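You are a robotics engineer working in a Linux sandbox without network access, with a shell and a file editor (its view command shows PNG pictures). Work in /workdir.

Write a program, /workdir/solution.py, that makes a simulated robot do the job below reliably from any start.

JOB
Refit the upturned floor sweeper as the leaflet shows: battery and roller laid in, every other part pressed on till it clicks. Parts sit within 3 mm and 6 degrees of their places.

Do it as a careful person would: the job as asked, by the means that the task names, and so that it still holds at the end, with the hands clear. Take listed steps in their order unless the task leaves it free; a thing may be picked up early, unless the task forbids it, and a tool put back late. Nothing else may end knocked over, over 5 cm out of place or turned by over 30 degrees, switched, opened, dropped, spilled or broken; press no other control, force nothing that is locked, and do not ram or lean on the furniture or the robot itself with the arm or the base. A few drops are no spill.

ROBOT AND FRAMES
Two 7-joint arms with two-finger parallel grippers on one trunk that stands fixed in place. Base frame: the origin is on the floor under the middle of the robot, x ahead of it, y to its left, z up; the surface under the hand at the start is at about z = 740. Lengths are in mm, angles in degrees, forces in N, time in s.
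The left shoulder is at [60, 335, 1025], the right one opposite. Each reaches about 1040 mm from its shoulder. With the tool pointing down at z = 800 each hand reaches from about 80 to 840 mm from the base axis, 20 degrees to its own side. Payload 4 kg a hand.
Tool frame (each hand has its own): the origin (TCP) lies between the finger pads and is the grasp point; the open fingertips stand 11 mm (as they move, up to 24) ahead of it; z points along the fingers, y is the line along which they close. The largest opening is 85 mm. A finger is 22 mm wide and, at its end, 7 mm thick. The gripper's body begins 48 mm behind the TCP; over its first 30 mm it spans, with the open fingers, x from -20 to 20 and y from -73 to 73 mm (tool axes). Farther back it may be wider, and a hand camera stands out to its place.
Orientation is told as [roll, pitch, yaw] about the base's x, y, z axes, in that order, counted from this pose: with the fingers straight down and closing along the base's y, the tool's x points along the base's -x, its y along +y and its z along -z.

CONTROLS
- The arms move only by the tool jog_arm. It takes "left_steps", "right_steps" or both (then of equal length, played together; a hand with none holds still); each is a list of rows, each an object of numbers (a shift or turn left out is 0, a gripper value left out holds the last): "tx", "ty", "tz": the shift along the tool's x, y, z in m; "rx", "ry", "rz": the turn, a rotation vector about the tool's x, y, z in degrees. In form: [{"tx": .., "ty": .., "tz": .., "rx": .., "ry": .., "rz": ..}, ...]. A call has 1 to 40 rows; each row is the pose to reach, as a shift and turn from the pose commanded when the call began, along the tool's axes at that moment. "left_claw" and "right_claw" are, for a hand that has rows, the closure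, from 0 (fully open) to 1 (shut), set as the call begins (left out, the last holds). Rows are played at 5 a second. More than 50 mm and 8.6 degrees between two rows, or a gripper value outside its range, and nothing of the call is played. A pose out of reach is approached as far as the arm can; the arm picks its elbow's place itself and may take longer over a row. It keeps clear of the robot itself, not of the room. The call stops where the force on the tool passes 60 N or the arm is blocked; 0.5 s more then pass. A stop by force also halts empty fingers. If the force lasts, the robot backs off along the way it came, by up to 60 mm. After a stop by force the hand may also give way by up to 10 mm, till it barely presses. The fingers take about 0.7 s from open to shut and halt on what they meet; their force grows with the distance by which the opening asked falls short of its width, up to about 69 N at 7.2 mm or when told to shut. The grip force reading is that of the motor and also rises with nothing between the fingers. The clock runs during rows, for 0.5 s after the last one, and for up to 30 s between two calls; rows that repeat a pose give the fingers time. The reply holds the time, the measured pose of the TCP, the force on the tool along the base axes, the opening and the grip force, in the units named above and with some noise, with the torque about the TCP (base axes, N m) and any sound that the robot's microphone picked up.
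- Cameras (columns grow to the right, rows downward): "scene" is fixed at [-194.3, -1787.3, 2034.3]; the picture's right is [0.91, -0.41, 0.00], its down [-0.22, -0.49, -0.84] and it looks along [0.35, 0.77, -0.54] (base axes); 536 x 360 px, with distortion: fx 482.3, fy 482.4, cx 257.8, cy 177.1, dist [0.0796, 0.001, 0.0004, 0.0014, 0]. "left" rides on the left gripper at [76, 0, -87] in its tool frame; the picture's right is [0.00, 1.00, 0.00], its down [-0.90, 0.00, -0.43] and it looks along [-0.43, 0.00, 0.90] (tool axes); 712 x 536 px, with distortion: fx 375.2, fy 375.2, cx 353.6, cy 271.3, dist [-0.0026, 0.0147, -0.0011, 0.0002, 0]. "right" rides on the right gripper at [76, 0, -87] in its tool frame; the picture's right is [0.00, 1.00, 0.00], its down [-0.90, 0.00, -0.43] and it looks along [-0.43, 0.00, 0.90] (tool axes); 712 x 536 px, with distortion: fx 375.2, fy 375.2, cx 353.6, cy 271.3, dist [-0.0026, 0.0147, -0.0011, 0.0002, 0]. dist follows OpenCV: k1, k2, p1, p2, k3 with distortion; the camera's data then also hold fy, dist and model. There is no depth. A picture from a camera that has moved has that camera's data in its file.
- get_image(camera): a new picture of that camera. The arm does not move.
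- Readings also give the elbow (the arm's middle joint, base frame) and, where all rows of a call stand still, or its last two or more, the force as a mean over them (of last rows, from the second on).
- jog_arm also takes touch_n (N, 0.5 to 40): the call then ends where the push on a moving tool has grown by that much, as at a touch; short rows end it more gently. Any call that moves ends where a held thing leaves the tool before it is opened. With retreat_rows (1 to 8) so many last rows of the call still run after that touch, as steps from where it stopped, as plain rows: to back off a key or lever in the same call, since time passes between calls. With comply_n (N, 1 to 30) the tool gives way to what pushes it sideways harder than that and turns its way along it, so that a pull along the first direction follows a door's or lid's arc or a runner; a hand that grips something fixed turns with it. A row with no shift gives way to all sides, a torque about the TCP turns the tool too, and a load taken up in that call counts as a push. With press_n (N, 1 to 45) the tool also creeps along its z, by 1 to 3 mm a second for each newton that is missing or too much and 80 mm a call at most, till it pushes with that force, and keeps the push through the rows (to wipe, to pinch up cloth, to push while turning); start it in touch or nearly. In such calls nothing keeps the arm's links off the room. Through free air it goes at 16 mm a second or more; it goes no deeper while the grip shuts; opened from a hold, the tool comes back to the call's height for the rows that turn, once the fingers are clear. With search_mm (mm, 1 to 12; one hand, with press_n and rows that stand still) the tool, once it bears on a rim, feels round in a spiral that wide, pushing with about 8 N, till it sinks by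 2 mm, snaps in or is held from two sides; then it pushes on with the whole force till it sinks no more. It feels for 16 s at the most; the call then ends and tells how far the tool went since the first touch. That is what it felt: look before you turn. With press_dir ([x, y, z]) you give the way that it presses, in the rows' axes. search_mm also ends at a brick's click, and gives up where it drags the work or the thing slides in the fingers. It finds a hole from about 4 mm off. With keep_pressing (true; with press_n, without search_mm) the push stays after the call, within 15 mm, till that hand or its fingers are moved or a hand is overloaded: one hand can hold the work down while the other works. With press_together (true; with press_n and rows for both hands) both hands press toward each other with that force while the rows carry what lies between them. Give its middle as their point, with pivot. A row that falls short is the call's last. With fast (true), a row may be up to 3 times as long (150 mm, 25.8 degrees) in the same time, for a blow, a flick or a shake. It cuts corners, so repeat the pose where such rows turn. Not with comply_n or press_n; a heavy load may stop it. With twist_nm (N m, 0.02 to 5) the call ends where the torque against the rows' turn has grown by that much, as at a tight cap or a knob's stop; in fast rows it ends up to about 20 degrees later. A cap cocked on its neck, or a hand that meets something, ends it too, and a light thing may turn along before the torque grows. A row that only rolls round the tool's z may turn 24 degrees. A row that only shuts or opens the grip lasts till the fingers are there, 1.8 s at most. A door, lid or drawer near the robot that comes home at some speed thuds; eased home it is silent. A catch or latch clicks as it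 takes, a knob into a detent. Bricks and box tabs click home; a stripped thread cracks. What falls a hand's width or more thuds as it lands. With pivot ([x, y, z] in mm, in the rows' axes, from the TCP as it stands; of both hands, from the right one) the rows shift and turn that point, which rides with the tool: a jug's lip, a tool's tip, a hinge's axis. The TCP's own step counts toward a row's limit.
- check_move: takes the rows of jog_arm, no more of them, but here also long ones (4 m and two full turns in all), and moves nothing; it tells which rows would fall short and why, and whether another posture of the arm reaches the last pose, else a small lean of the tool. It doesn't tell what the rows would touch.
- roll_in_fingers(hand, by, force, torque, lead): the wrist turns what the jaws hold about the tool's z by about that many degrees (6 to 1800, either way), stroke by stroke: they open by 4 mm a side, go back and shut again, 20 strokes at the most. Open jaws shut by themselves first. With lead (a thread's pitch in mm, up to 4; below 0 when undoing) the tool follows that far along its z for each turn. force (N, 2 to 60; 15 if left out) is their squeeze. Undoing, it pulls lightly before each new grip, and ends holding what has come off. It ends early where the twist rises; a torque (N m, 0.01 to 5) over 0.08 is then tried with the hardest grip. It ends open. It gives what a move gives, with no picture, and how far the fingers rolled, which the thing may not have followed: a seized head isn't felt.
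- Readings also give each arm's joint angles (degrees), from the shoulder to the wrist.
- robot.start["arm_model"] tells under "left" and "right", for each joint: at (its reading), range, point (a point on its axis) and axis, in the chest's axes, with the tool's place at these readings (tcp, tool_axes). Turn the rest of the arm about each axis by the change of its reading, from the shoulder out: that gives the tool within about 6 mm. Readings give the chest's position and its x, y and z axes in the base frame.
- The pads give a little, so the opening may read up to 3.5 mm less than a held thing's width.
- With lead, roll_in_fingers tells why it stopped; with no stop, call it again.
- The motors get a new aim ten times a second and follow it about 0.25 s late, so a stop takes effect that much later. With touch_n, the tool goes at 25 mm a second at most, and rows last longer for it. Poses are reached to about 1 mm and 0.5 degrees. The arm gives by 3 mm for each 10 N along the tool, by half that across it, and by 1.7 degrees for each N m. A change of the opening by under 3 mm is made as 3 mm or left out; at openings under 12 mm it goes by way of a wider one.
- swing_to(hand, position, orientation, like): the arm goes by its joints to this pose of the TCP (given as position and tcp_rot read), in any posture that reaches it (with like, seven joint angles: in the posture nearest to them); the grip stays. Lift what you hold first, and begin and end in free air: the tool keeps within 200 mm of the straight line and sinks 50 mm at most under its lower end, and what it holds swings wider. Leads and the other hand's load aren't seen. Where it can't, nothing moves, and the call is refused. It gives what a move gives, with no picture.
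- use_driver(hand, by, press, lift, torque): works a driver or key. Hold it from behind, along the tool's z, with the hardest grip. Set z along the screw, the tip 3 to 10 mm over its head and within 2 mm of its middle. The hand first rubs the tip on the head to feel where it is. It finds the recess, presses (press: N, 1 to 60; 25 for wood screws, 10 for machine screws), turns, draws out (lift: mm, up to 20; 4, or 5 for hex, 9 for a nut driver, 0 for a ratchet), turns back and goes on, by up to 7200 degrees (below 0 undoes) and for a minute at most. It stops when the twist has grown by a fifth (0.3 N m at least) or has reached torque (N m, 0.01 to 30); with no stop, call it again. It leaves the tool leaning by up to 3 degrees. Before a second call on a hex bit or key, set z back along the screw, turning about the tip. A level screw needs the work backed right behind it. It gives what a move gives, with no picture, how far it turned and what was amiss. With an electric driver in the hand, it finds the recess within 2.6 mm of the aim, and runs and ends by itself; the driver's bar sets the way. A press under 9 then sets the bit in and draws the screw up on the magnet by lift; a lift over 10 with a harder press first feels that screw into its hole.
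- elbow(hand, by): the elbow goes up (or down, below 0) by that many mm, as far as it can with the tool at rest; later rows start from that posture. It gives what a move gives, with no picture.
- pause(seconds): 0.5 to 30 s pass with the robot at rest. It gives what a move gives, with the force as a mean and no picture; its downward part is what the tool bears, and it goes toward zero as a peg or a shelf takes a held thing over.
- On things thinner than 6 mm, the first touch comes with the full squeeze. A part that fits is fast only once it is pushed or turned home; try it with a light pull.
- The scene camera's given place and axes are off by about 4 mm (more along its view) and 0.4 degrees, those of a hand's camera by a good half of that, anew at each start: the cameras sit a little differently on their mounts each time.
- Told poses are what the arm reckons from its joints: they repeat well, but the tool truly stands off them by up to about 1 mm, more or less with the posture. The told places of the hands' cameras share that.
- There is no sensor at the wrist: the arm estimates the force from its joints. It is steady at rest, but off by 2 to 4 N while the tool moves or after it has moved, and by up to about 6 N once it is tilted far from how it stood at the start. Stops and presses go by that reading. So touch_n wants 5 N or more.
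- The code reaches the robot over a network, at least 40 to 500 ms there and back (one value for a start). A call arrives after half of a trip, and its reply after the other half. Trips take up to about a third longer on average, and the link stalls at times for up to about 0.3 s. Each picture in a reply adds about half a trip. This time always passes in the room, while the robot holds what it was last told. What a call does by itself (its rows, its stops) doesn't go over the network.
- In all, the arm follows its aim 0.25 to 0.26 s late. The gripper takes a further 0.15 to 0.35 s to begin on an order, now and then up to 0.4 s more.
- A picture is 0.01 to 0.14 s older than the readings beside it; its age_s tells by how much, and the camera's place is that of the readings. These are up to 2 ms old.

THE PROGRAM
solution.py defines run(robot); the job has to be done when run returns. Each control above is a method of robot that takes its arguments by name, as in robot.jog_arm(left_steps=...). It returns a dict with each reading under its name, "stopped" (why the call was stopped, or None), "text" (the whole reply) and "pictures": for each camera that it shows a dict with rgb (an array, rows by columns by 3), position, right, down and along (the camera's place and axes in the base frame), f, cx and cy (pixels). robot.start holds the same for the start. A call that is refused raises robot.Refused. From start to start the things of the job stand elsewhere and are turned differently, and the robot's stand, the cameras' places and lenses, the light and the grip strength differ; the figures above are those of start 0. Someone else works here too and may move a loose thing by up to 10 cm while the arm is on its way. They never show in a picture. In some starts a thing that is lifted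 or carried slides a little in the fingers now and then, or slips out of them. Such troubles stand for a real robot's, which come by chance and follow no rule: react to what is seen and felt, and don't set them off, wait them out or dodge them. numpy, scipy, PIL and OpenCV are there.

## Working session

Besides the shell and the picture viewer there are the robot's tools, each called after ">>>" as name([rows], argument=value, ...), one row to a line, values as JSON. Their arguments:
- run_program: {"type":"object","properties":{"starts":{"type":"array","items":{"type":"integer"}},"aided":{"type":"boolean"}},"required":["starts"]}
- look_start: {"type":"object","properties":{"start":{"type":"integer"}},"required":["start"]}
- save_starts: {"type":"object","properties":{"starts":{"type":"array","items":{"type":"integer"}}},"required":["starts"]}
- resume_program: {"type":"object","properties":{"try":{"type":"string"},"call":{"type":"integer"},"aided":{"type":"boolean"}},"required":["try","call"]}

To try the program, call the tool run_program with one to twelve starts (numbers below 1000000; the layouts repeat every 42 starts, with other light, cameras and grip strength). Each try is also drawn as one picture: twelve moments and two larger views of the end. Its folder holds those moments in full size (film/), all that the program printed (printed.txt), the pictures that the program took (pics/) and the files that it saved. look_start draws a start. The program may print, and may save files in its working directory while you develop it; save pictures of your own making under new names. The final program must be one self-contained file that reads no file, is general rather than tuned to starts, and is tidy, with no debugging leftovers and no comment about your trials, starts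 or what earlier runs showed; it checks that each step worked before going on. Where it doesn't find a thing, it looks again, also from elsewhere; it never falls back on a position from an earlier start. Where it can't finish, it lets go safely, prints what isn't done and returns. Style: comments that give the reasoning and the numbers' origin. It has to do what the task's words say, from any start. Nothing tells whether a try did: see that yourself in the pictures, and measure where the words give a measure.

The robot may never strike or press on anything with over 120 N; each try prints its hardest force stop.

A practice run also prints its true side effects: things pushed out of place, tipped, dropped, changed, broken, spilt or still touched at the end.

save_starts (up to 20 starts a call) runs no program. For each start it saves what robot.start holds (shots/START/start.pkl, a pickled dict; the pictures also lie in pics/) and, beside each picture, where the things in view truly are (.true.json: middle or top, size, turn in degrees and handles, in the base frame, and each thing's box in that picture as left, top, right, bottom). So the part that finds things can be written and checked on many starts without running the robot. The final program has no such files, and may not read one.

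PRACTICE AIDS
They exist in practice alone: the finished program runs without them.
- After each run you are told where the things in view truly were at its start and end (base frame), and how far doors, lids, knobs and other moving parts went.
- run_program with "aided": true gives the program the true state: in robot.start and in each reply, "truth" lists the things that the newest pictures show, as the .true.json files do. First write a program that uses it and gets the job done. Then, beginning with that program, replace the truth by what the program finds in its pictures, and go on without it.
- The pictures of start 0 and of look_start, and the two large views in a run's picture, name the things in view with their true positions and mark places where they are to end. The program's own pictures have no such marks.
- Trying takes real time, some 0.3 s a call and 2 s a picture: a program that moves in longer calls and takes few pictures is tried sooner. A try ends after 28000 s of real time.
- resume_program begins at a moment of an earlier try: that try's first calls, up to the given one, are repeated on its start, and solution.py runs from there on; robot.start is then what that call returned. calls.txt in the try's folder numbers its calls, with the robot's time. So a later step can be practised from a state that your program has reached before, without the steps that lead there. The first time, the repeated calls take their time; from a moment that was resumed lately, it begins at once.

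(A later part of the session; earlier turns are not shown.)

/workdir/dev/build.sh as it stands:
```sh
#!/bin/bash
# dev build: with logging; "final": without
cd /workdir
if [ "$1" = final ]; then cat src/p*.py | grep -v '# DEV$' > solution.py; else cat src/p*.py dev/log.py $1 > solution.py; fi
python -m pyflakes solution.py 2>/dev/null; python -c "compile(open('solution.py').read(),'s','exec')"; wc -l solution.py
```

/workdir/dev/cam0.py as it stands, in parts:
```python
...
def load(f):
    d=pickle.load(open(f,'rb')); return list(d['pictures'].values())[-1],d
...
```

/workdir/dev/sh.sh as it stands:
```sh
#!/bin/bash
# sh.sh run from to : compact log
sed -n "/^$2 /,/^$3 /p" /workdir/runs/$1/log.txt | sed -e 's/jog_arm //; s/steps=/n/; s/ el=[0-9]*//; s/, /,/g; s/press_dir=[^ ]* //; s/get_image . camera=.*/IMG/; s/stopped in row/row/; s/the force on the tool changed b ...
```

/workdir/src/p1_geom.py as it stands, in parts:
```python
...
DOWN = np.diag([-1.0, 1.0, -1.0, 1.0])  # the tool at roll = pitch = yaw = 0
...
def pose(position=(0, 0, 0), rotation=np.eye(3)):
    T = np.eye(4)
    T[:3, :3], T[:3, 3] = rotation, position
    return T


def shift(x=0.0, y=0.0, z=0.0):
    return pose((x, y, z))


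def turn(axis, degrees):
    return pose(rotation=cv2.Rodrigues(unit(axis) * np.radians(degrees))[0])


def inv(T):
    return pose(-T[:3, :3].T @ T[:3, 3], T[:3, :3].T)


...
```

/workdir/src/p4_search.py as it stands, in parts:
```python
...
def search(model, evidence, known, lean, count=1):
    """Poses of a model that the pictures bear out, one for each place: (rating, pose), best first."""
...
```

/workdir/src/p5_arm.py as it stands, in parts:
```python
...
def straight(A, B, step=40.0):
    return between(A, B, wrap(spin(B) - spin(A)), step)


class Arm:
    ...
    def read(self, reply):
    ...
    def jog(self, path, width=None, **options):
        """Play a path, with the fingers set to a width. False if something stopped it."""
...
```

```bash
cd /workdir; dev/sh.sh 016_start5 274 282; echo; dev/sh.sh 016_start3 168 182 230; echo; dev/sh.sh 016_start0 150 161; echo; dev/sh.sh 016_start1 150 170
```

```text
274 r n2 claw=0.00 p=[703.7,-75.0,886.4] r=[3.8,-3.3,119.3] F=[-1.6,-0.8,0.5] w=85.1 j=[2,12,106,-82]
275 IMG
276 IMG
277 l n26 p=[442.1,373.1,1061.1] r=[3.5,4.8,140.7] F=[-0.4,-1.9,0.0] w=85.1 j=[93,-8,77,54]
278 l n10 p=[380.5,480.5,1079.5] r=[0.2,1.1,90.0] F=[0.6,-2.1,-0.6] w=85.1 j=[94,-2,81,118]
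# sweeper 0.77 <[617.5,9.0,810.4] [-0.1,0.1,-89.3]> [2.9,0.6]
# sweeper 0.71 <[617.7,8.8,809.9] [-0.3,-0.1,-89.3]> [0.3,0.3]
# refit side brush 0.74 <[706.6,-80.1,810.1] [0.5,-0.2,-90.1]> [0.9,1.4]
# state side brush [-0.1,-0.3,-0.0,-0.2,-0.6,-0.9] True
# state side brush [-130.2,161.8,-52.1,0.4,0.7,1.6] False
# route side brush left 25.40 <[570.7,267.7,785.0] [0.4,-0.7,122.3]> <[704.3,100.1,810.0] [0.0,0.0,-89.3]>
279 r n30 p=[384.9,-475.4,1092.2] r=[-2.5,-0.2,-89.9] F=[0.2,-0.2,1.3] w=85.1 j=[88,16,87,96]
# TROUBLE the right arm did not get through: None
# state side brush [-130.2,161.8,-52.1,0.4,0.7,1.6] False
# route side brush left 25.40 <[570.7,267.7,785.0] [0.4,-0.7,122.3]> <[704.3,100.1,810.0] [0.0,0.0,-89.3]>
280 l n16 p=[567.9,264.9,834.0] r=[0.3,-1.5,122.1] F=[-0.4,-1.9,0.7] w=85.1 j=[89,-6,52,55]
281 IMG
# refit side brush 0.82 <[574.3,261.6,758.3] [0.3,0.8,152.2]> [0.6,1.7]
282 l n5 claw=0.47 p=[569.4,269.0,814.7] r=[0.0,0.8,122.5] F=[-0.2,-1.2,1.0] w=45.1 j=[91,-7,47,57]

168 l n26 p=[841.4,432.5,801.3] r=[0.4,59.8,150.2] F=[1.6,-1.6,1.2] w=60.5 j=[71,-103,53,127]
169 l n6 touch_n=8 p=[841.4,432.6,791.9] r=[0.5,60.3,150.2] F=[-0.8,-1.8,6.7] w=60.5 j=[71,-104,54,128]
# down [-0.5,1.1,-4.2]
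170 l n1 claw=0.18 p=[841.4,432.7,791.8] r=[0.6,60.3,150.3] F=[0.5,-1.1,2.8] w=69.6 j=[71,-104,54,128]
171 l n3 p=[814.7,448.4,805.5] r=[0.3,59.8,150.1] F=[1.0,-0.9,-0.8] w=69.6 j=[76,-103,56,131]
172 l n2 claw=0.00 p=[814.8,448.0,824.7] r=[0.3,59.8,150.0] F=[0.7,-1.1,2.2] w=85.0 j=[76,-101,56,129]
# state drive unit [293.8,361.0,8.2,45.0,-81.9,48.3] False
# route drive unit left 20.00 <[836.6,394.6,794.9] [0.6,59.8,-119.7]> <[576.0,90.4,775.0] [0.0,0.0,-91.9]>
173 l n37 p=[820.7,368.5,827.5] r=[0.6,59.8,-119.8] F=[0.6,-1.1,2.7] w=85.0 j=[56,-36,50,-68]
174 IMG
# refit drive unit 0.39 <[873.5,448.1,784.4] [-90.6,6.5,143.2]> [5.1,9.1]
# TROUBLE the drive unit is not where it was
175 l n32 p=[779.2,408.8,928.2] r=[-18.9,-17.0,71.6] F=[-0.3,0.4,0.8] w=85.0 j=[65,-3,46,117]
176 l n7 p=[772.1,416.7,943.3] r=[-11.8,-18.2,41.9] F=[0.7,1.9,-0.9] w=85.0 j=[60,-2,52,148]
177 IMG
178 l n20 p=[834.6,427.3,969.3] r=[-10.8,19.4,158.2] F=[-0.6,0.3,0.8] w=85.0 j=[35,-24,69,35]
179 IMG
180 l n20 p=[793.7,480.4,956.6] r=[21.8,-0.7,-80.4] F=[0.4,0.9,1.5] w=85.0 j=[50,-41,65,-69]
181 IMG
# found 1 drive unit 0.64 <[874.1,449.4,783.5] [90.4,0.1,-30.2]>
# state drive unit [298.2,359.0,8.5,45.6,-82.3,47.8] False
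# route drive unit left 20.00 <[841.0,392.5,794.4] [-0.2,60.4,-120.4]> <[576.0,90.4,775.0] [0.0,0.0,-91.9]>
182 l n18 p=[825.0,366.0,826.5] r=[1.0,60.4,-119.6] F=[0.4,-0.5,0.6] w=85.0 j=[55,-14,46,-79]

150 r n1 claw=0.18 p=[646.7,-580.8,791.2] r=[0.0,60.1,-149.6] F=[2.3,0.2,3.3] w=70.3 j=[87,12,23,83]
151 r n3 p=[620.3,-595.9,805.6] r=[-0.9,59.8,-150.4] F=[2.2,2.3,2.4] w=70.3 j=[89,11,26,83]
152 r n2 claw=0.00 p=[620.4,-595.9,825.7] r=[-0.9,59.8,-150.4] F=[2.8,-0.2,0.6] w=85.0 j=[89,10,27,82]
# state drive unit [18.2,-415.9,7.6,-43.3,-83.3,-50.1] False
# route drive unit right 20.00 <[641.8,-542.7,794.2] [-0.2,59.9,120.2]> <[656.8,-183.5,775.0] [0.0,0.0,-85.3]>
153 r n39 p=[626.1,-516.8,826.3] r=[0.1,59.9,120.4] F=[-0.5,-1.2,0.8] w=85.0 j=[110,28,0,-110]
154 IMG
# refit drive unit 0.69 <[676.0,-600.3,783.2] [90.4,0.2,-149.0]> [1.4,0.8]
155 r n5 claw=0.53 p=[628.1,-522.2,809.5] r=[0.0,60.7,120.9] F=[1.4,-2.3,1.6] w=39.5 j=[110,26,-3,-110]
156 r n7 touch_n=10 p=[642.3,-543.5,794.4] r=[-0.8,60.4,120.2] F=[0.3,0.0,1.5] w=39.5 j=[108,26,-4,-110]
157 r n1 claw=1.00 p=[642.3,-543.3,794.6] r=[-0.8,60.4,120.2] F=[0.6,-0.2,1.1] w=17.8 j=[108,26,-4,-110]
# UNTANGLE [40.6,78.8,63.9,107.6,25.6,-4.4,-110.3]
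158 r n9 p=[548.6,-510.8,1099.7] r=[-0.6,60.0,120.6] F=[-1.6,-0.3,-0.8] w=17.8 j=[114,46,28,-91]
159 swing_to r hand=right position=[380.0,-480.0,1080.0] orientation=[0.0,0.0,-90.0] like=[-31.5,32.9,-69.9,86.6,31.1,82.2,140.1] p=[380.0,-480.2,1080.1] r=[0.2,0.1,-90.0] F=[0.7,-0.5,-0.9] w=17.8 j=[93,6,80,10
160 r n21 p=[644.9,-184.9,892.9] r=[0.1,-29.7,4.7] F=[0.3,1.1,-1.6] w=17.8 j=[101,62,30,116]
161 l n27 p=[680.4,-5.2,974.4] r=[54.3,-0.7,-169.9] F=[-2.8,-2.4,1.2] w=85.0 j=[71,-50,52,9]

150 IMG
# found 1 roller guard 0.81 <[531.4,23.9,812.0] [-0.1,-0.0,100.5]>
# state roller guard [0.4,0.1,2.0,0.0,-0.1,0.0] False
151 l n23 p=[497.1,71.9,872.3] r=[0.0,0.4,142.6] F=[0.3,1.0,-1.3] w=85.1 j=[89,-5,54,12]
152 l n3 p=[497.6,73.3,868.7] r=[-0.1,-0.2,150.1] F=[1.0,-0.2,-1.2] w=85.1 j=[89,-7,55,5]
153 l n4 claw=1.00 p=[497.6,73.9,852.7] r=[0.1,-0.2,149.5] F=[0.4,-0.5,-0.2] w=0.0 j=[90,-7,52,6]
154 l n4 touch_n=8 p=[498.3,73.2,844.7] r=[0.2,0.0,149.5] F=[-2.1,1.2,6.7] w=0.0 j=[90,-7,51,6]
155 l n8 press_n=45 p=[497.9,73.5,843.4] r=[0.2,0.3,149.5] F=[-13.1,8.5,44.9] w=0.0 j=[91,-7,51,6] {'heard': 'snap'}
156 l n5 press_n=4 p=[498.0,73.3,843.9] r=[0.1,-0.1,149.5] F=[-1.0,0.7,3.9] w=0.0 j=[90,-7,51,6]
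157 l n3 p=[497.9,74.0,876.8] r=[0.1,-0.1,149.5] F=[-0.3,-0.3,-0.9] w=0.0 j=[88,-6,56,6]
158 l n2 claw=0.00 p=[498.7,73.2,897.1] r=[0.1,-0.1,149.6] F=[0.1,0.0,-1.0] w=78.7 j=[87,-6,59,5]
159 l n19 p=[377.2,479.6,1079.6] r=[-0.2,0.2,90.4] F=[0.1,-1.2,-1.7] w=85.1 j=[95,-2,80,117]
160 r n21 p=[564.4,-26.5,867.6] r=[-0.3,-0.1,-149.6] F=[0.7,0.6,-0.8] w=85.1 j=[70,-14,65,9]
161 r n3 claw=1.00 p=[563.9,-25.8,853.7] r=[0.2,-0.3,-150.4] F=[0.7,1.1,-1.4] w=0.0 j=[70,-14,64,8]
162 r n4 touch_n=8 p=[564.1,-25.6,843.7] r=[0.1,-0.2,-150.4] F=[-0.8,0.2,3.1] w=0.0 j=[71,-14,63,8]
163 r n8 press_n=45 p=[564.0,-25.7,843.4] r=[0.0,0.4,-150.4] F=[-14.6,-8.0,46.1] w=0.0 j=[72,-14,62,8]
164 r n5 press_n=4 p=[564.1,-25.6,843.7] r=[0.1,0.0,-150.4] F=[-0.4,0.5,3.2] w=0.0 j=[71,-14,62,8]
165 r n3 p=[564.2,-25.8,876.6] r=[0.1,0.0,-150.4] F=[-0.6,0.8,-1.7] w=0.0 j=[69,-13,66,8]
166 r n2 claw=0.00 p=[564.0,-25.8,896.9] r=[0.1,0.0,-150.4] F=[0.5,0.1,-1.8] w=85.1 j=[67,-13,69,7]
167 l n19 p=[412.8,73.9,986.7] r=[-17.9,-17.7,7.6] F=[-0.7,0.9,-0.8] w=85.1 j=[117,1,31,139]
168 IMG
169 IMG
170 l n19 p=[378.9,479.5,1080.2] r=[0.0,-0.1,89.9] F=[0.2,-0.4,-0.3] w=85.1 j=[94,-1,80,117]
```

```bash
cd /workdir; wc -l dev/x*.py; cat dev/x3.py | head -60; dev/sh.sh 016_start3 320 340; tail -5 runs/016_start3/calls.txt
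```

```text
  32 dev/x1.py
  18 dev/x2.py
  20 dev/x3.py
  70 total

def run(robot):
    import pickle
    class R:
        start = dict(pickle.load(open('/workdir/runs/014_start3/start.pkl','rb')), **{k:v for k,v in robot.start.items() if k!='pictures'}) if False else robot.start
    def rpy(p,r): return pose(p,Rotation.from_euler('xyz',r,degrees=True).as_matrix())
    print([k for k in robot.start])
    arm=Arm.__new__(Arm); arm.robot=robot; arm.side='left'; arm.sign=1; arm.sounds=[]
    arm.upper,arm.fore,arm.hand,arm.shoulder,arm.limits=420.7,314.4,309.5,np.array([59.7,335.7,1025]),np.array([175.,126,175,145,175,117,175])
    arm.read(robot.start); arm.aim=arm.tool
    print(robot.start['left_joint angles'], robot.start['left_elbow'], arm.posture(arm.tool[None]))
    B=rpy([568.25,98.53,920],[-0.04,-29.9,-3.53])@DOWN
    arm.jog(straight(arm.tool,shift(z=100)@arm.tool))
    path=between(arm.tool,B,arm.spin_to(B),30)
    r=robot.check_move(left_steps=arm.rows(path[:26])); print({k:v for k,v in r.items()})
    r=robot.check_move(left_steps=arm.rows(path[:6])); print({k:v for k,v in r.items()})
    r=robot.check_move(left_steps=arm.rows(path[:40])); print({k:v for k,v in r.items()})
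    for i in range(0,len(path),4):
        ok=arm.jog(path[i:i+4]); print(i,ok,arm.reply['left_joint angles'],arm.reply['left_elbow'],np.round(arm.posture(arm.tool[None]),0).ravel())
        if not ok: break
320 IMG
# sweeper 0.82 <[575.9,-22.2,810.4] [0.1,0.0,-91.1]> [0.7,0.2]
# sweeper 0.79 <[575.4,-22.8,809.6] [-0.1,-0.0,-91.1]> [0.9,0.1]
# held 0.60 0.60 [0.8,1.1,-0.5,-0.3,0.1,0.2]
# error [0.8,0.2,-4.8,0.0,-0.1,0.2]
321 l n2 p=[672.5,66.7,850.3] r=[-0.1,0.0,179.3] F=[0.7,0.8,0.1] w=24.8 j=[45,6,76,-25]
# miss [-0.6,0.3,-0.0]
322 l n2 p=[672.3,66.7,850.1] r=[-0.1,0.0,179.3] F=[0.7,0.8,0.1] w=24.8 j=[45,6,76,-25]
# miss [-0.4,0.3,-0.0]
323 l n6 touch_n=8 p=[673.6,66.7,836.8] r=[0.0,0.2,179.4] F=[3.3,0.1,1.0] w=24.8 j=[46,6,74,-25]
# down [-1.8,0.4,-1.2]
324 l n8 press_n=30 p=[674.3,66.5,834.3] r=[0.1,0.3,179.5] F=[-6.3,3.6,29.8] w=24.8 j=[46,6,73,-25] {'heard': 'snap'}
325 l n5 press_n=4 p=[674.3,66.5,834.3] r=[0.1,0.4,179.5] F=[4.0,-1.4,3.0] w=24.8 j=[46,6,73,-25]
# pressed [-2.6,0.6,1.3]
326 l n1 claw=0.60 p=[674.1,66.5,834.1] r=[0.1,0.4,179.5] F=[-0.8,-0.1,0.9] w=33.9 j=[46,6,73,-25]
327 l n3 p=[672.3,67.1,867.2] r=[0.1,0.4,179.0] F=[0.3,0.8,0.0] w=33.9 j=[44,5,77,-24]
328 l n2 claw=0.00 p=[672.4,66.9,887.3] r=[0.0,0.3,179.0] F=[0.8,1.1,0.8] w=84.7 j=[42,5,80,-24]
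329 IMG
330 IMG
331 r n22 p=[379.9,-478.6,1085.0] r=[-0.1,-0.9,-90.1] F=[-0.8,0.0,0.3] w=85.0 j=[92,16,83,97]
# sweeper 0.82 <[575.8,-21.9,810.7] [-0.0,0.3,-91.3]> [0.7,0.3]
# sweeper 0.80 <[575.4,-22.7,809.6] [-0.1,-0.0,-91.0]> [1.0,0.3]
# refit side brush 0.50 <[665.8,66.7,811.7] [-2.2,-3.1,149.1]> [3.7,4.4]
# state side brush [0.1,0.5,0.6,3.2,1.5,0.3] True
332 l n22 p=[384.4,480.6,1082.4] r=[0.5,0.0,90.1] F=[0.1,1.0,0.7] w=84.7 j=[92,3,81,112]
328 808.2 s jog_arm
329 808.3 s get_image
330 808.5 s get_image
331 814.0 s jog_arm
332 819.5 s jog_arm
```

```bash
cd /workdir; cat > dev/x4.py <<'EOF'

def run(robot):
    def rpy(p,r): return pose(p,Rotation.from_euler('xyz',r,degrees=True).as_matrix())
    arm=Arm.__new__(Arm); arm.robot=robot; arm.side='left'; arm.sign=1; arm.sounds=[]
    arm.read(robot.start); arm.aim=arm.tool
    def show(tag):
        r=arm.reply; print(tag, r['left_position'], r['left_tcp_rot'], r['left_contact_force'], r['left_moment'], r['left_width'], r['stopped'], r.get('heard'))
    def truth():
        print([ (t['name'],t['centre'],t['yaw']) for t in robot.get_image(camera='left')['truth'] if 'side' in t['name'] or 'floor' in t['name']])
    truth()
    hub=shift(665.8,66.7,0)
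    G=hub@turn(Z,-8)@inv(hub)@rpy([672.8,66.7,836],[0,0,179.3])@DOWN
    arm.jog(straight(arm.tool,shift(z=25)@G,15)+[shift(z=25)@G]*2,width=38); show('over')
    arm.jog(straight(arm.tool,G,5)+[G],touch_n=10); show('down')
    arm.jog([arm.tool],width=0); show('shut')
    for k in range(4):
        arm.jog([hub@turn(Z,2.5)@inv(hub)@arm.tool]*2); show('turn')
    arm.jog([arm.tool],width=38); show('open')
    arm.jog(straight(arm.tool,shift(z=50)@arm.tool,15),width=85); truth()
    # harder press by position on the hub
    P=rpy([665.8,66.7,822+24.2+10],[0,0,179.3])@DOWN
    arm.jog(straight(arm.tool,P,10)+[P]*3,width=0); show('over')
    arm.jog(straight(arm.tool,shift(z=-14)@P,3),touch_n=8); show('touch')
    arm.jog([arm.tool]*8,press_n=45,press_dir=-Z); show('press')
    for k in range(3):
        arm.jog([shift(z=-4)@arm.tool]*3); show('more')
    arm.jog([arm.tool]*8,press_n=4,press_dir=-Z); show('ease')
    arm.jog(straight(arm.tool,shift(z=50)@arm.tool,15),width=85); show('up'); truth()
EOF
dev/build.sh dev/x4.py
```

```text
1746 solution.py
```

>>> resume_program(try="016_start3", call=331, aided=true)

```text
start 3: the program ran to its end; ended at 841 s after 20 calls; force stops 1, the hardest at 62 N; side effects: none; picture: runs/017_start3/film.png
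truly, at the start (base frame, mm): floor sweeper middle [572.0, -23.0, 775.0], turned -92.0 degrees; battery pack middle [616.0, 217.0, 776.0], turned -92.0 degrees; brush roller middle [487.0, 361.0, 774.0], turned -103.0 degrees; battery cover middle [644.0, -267.0, 761.0], turned -84.0 degrees; roller guard middle [514.0, -383.0, 759.0], turned 6.0 degrees; drive unit middle [399.0, 223.0, 779.0], turned 80.0 degrees; side brush middle [524.0, 220.0, 759.0], turned -92.0 degrees; drive unit middle [431.0, -279.0, 779.0], turned -88.0 degrees; side brush middle [554.0, -277.0, 759.0], turned -84.0 degrees; ball castor middle [681.0, 421.0, 757.0], turned -107.0 degrees; guard board middle [547.0, -317.0, 749.0], turned -84.0 degrees; roller board middle [514.0, 255.0, 749.0], turned -92.0 degrees
truly, at the end (base frame, mm): floor sweeper middle [576.0, -22.0, 775.0], turned -91.0 degrees; brush roller middle [562.0, -22.0, 802.0], turned -91.0 degrees; battery cover middle [636.0, -23.0, 814.0], turned -91.0 degrees; roller guard middle [562.0, -22.0, 812.0], turned 89.0 degrees; drive unit middle [578.0, 91.0, 806.0], turned -91.0 degrees; side brush middle [676.0, 64.0, 812.0], turned -99.0 degrees; drive unit middle [574.0, -135.0, 806.0], turned -91.0 degrees; side brush middle [673.0, -114.0, 812.0], turned -91.0 degrees; ball castor middle [697.0, -25.0, 815.0], turned 55.0 degrees; sweeper leaflet middle [843.0, -23.0, 873.0], turned -89.0 degrees; roller board middle [514.0, 255.0, 749.0], turned -92.0 degrees; guard board middle [547.0, -317.0, 749.0], turned -84.0 degrees; cat puzzle board middle [570.0, -30.0, 468.0], turned -90.0 degrees
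[('floor sweeper', [576.0, -23.0, 775.0], -91.0), ('side brush', [676.0, 64.0, 812.0], -99.0), ('side brush', [673.0, -115.0, 812.0], -91.0)]
over [672.8, 65.5, 861.0] [0.0, -0.4, 171.5] [0.7, 1.6, -0.4] [-0.41, 0.11, 0.04] 38.1 None None
down [672.3, 65.8, 835.5] [0.3, 0.0, 171.5] [1.2, 1.4, 1.7] [-0.34, -0.05, 0.03] 37.4 None None
shut [672.1, 65.6, 835.7] [-0.1, 0.3, 171.5] [0.7, 1.0, 0.6] [-0.23, -0.06, -0.04] 24.8 None None
turn [672.3, 65.8, 835.7] [-0.1, 0.1, 172.7] [-1.2, -0.2, 0.9] [-0.21, -0.21, -0.53] 24.8 None None
turn [672.8, 66.1, 835.7] [0.0, 0.0, 175.4] [-0.3, -0.6, 1.0] [-0.26, -0.07, -0.44] 24.8 None None
turn [673.3, 66.3, 835.9] [0.1, 0.1, 177.9] [2.3, -0.8, -0.2] [-0.57, -0.07, -0.36] 24.8 None None
turn [673.5, 66.8, 835.8] [0.3, 0.2, -179.7] [1.6, -1.9, 0.5] [-0.37, -0.19, -0.52] 24.8 None None
open [672.9, 67.7, 836.0] [-0.1, -0.1, -178.7] [0.4, 2.5, 2.0] [-0.43, -0.14, 0.02] 38.1 None None
[('floor sweeper', [576.0, -22.0, 775.0], -91.0), ('side brush', [676.0, 64.0, 812.0], -99.0), ('side brush', [673.0, -114.0, 812.0], -91.0)]
over [665.4, 66.8, 856.6] [0.0, 0.1, 179.2] [0.5, 0.0, 0.7] [-0.23, -0.14, 0.04] 0.0 None None
touch [666.3, 66.1, 846.9] [0.0, 0.1, 179.2] [0.4, 1.4, 3.0] [-0.27, -0.06, 0.13] 0.0 stopped in row 5 (left hand): the force on the tool changed by as much as was asked; the commanded pose now lies on the row's line, as far along as the tool got None
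press [666.3, 66.1, 846.5] [0.2, 0.5, 179.1] [-14.9, 8.9, 44.7] [-0.1, 0.44, 0.09] 0.0 None None
more [666.3, 66.1, 846.5] [0.3, 0.5, 179.1] [-16.9, 9.9, 49.9] [-0.09, 0.49, 0.06] 0.0 None None
more [666.4, 66.1, 846.5] [0.4, 0.6, 179.1] [-17.7, 9.9, 54.9] [-0.05, 0.55, 0.08] 0.0 None None
more [666.6, 66.9, 847.1] [0.3, 0.5, 179.0] [-2.6, 1.9, 3.6] [-0.32, -0.1, 0.16] 0.0 stopped in row 2 (left hand): the force on the tool passed its limit at 62 N (the readings are from after the stop); the commanded pose is now the measured one None
ease [666.7, 66.8, 847.0] [0.3, 0.5, 179.1] [-2.3, 1.9, 3.6] [-0.29, -0.1, 0.18] 0.0 None None
up [667.2, 65.9, 895.6] [0.4, 0.7, 179.1] [-0.2, 0.6, 0.5] [-0.34, -0.29, 0.02] 85.0 None None
[('floor sweeper', [576.0, -22.0, 775.0], -91.0), ('side brush', [676.0, 64.0, 812.0], -99.0), ('side brush', [673.0, -114.0, 812.0], -91.0)]
```

```bash
cd /workdir; cat > dev/moved.py <<'EOF'
import glob,pickle,sys,re,numpy as np
for d in sorted(glob.glob(f'/workdir/runs/{sys.argv[1]}*')):
    last={}; out=[]
    for f in sorted(glob.glob(d+'/v*.pkl'),key=lambda f:int(re.search(r'v(\d+)',f)[1])):
        n=int(re.search(r'v(\d+)',f)[1]); tr=pickle.load(open(f,'rb'))[2] or []
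        for t in tr:
            if any(k in t['name'] for k in('sweeper','board')):
                p=last.get(t['name'])
                if p is not None and (np.linalg.norm(np.subtract(p['centre'],t['centre']))>4 or abs(p['yaw']-t['yaw'])>2): out.append(f"{n}:{t['name']} {np.subtract(t['centre'],p['centre']).tolist()} {t['yaw']-p['yaw']}")
                last[t['name']]=t
    print(d.split('/')[-1],out)
EOF
python dev/moved.py 01[1-6]
```

```text
011_start10 []
011_start2 []
011_start5 []
012_start10 []
012_start2 []
012_start5 []
013_start2 []
014_start10 ['151:floor sweeper [-2.0, -15.0, 27.0] 0.0', '153:floor sweeper [-2.0, -23.0, 31.0] 1.0']
014_start2 ['138:floor sweeper [-2.0, 14.0, 26.0] -1.0', '140:floor sweeper [0.0, 21.0, 31.0] 0.0']
014_start3 ['101:floor sweeper [-4.0, -1.0, 0.0] 0.0', '119:floor sweeper [6.0, 7.0, 0.0] -2.0']
014_start5 ['81:floor sweeper [-7.0, -6.0, 0.0] 1.0']
015_start3 []
016_start0 ['247:floor sweeper [0.0, -5.0, 0.0] -2.0']
016_start1 []
016_start10 []
016_start2 []
016_start3 []
016_start5 []
```

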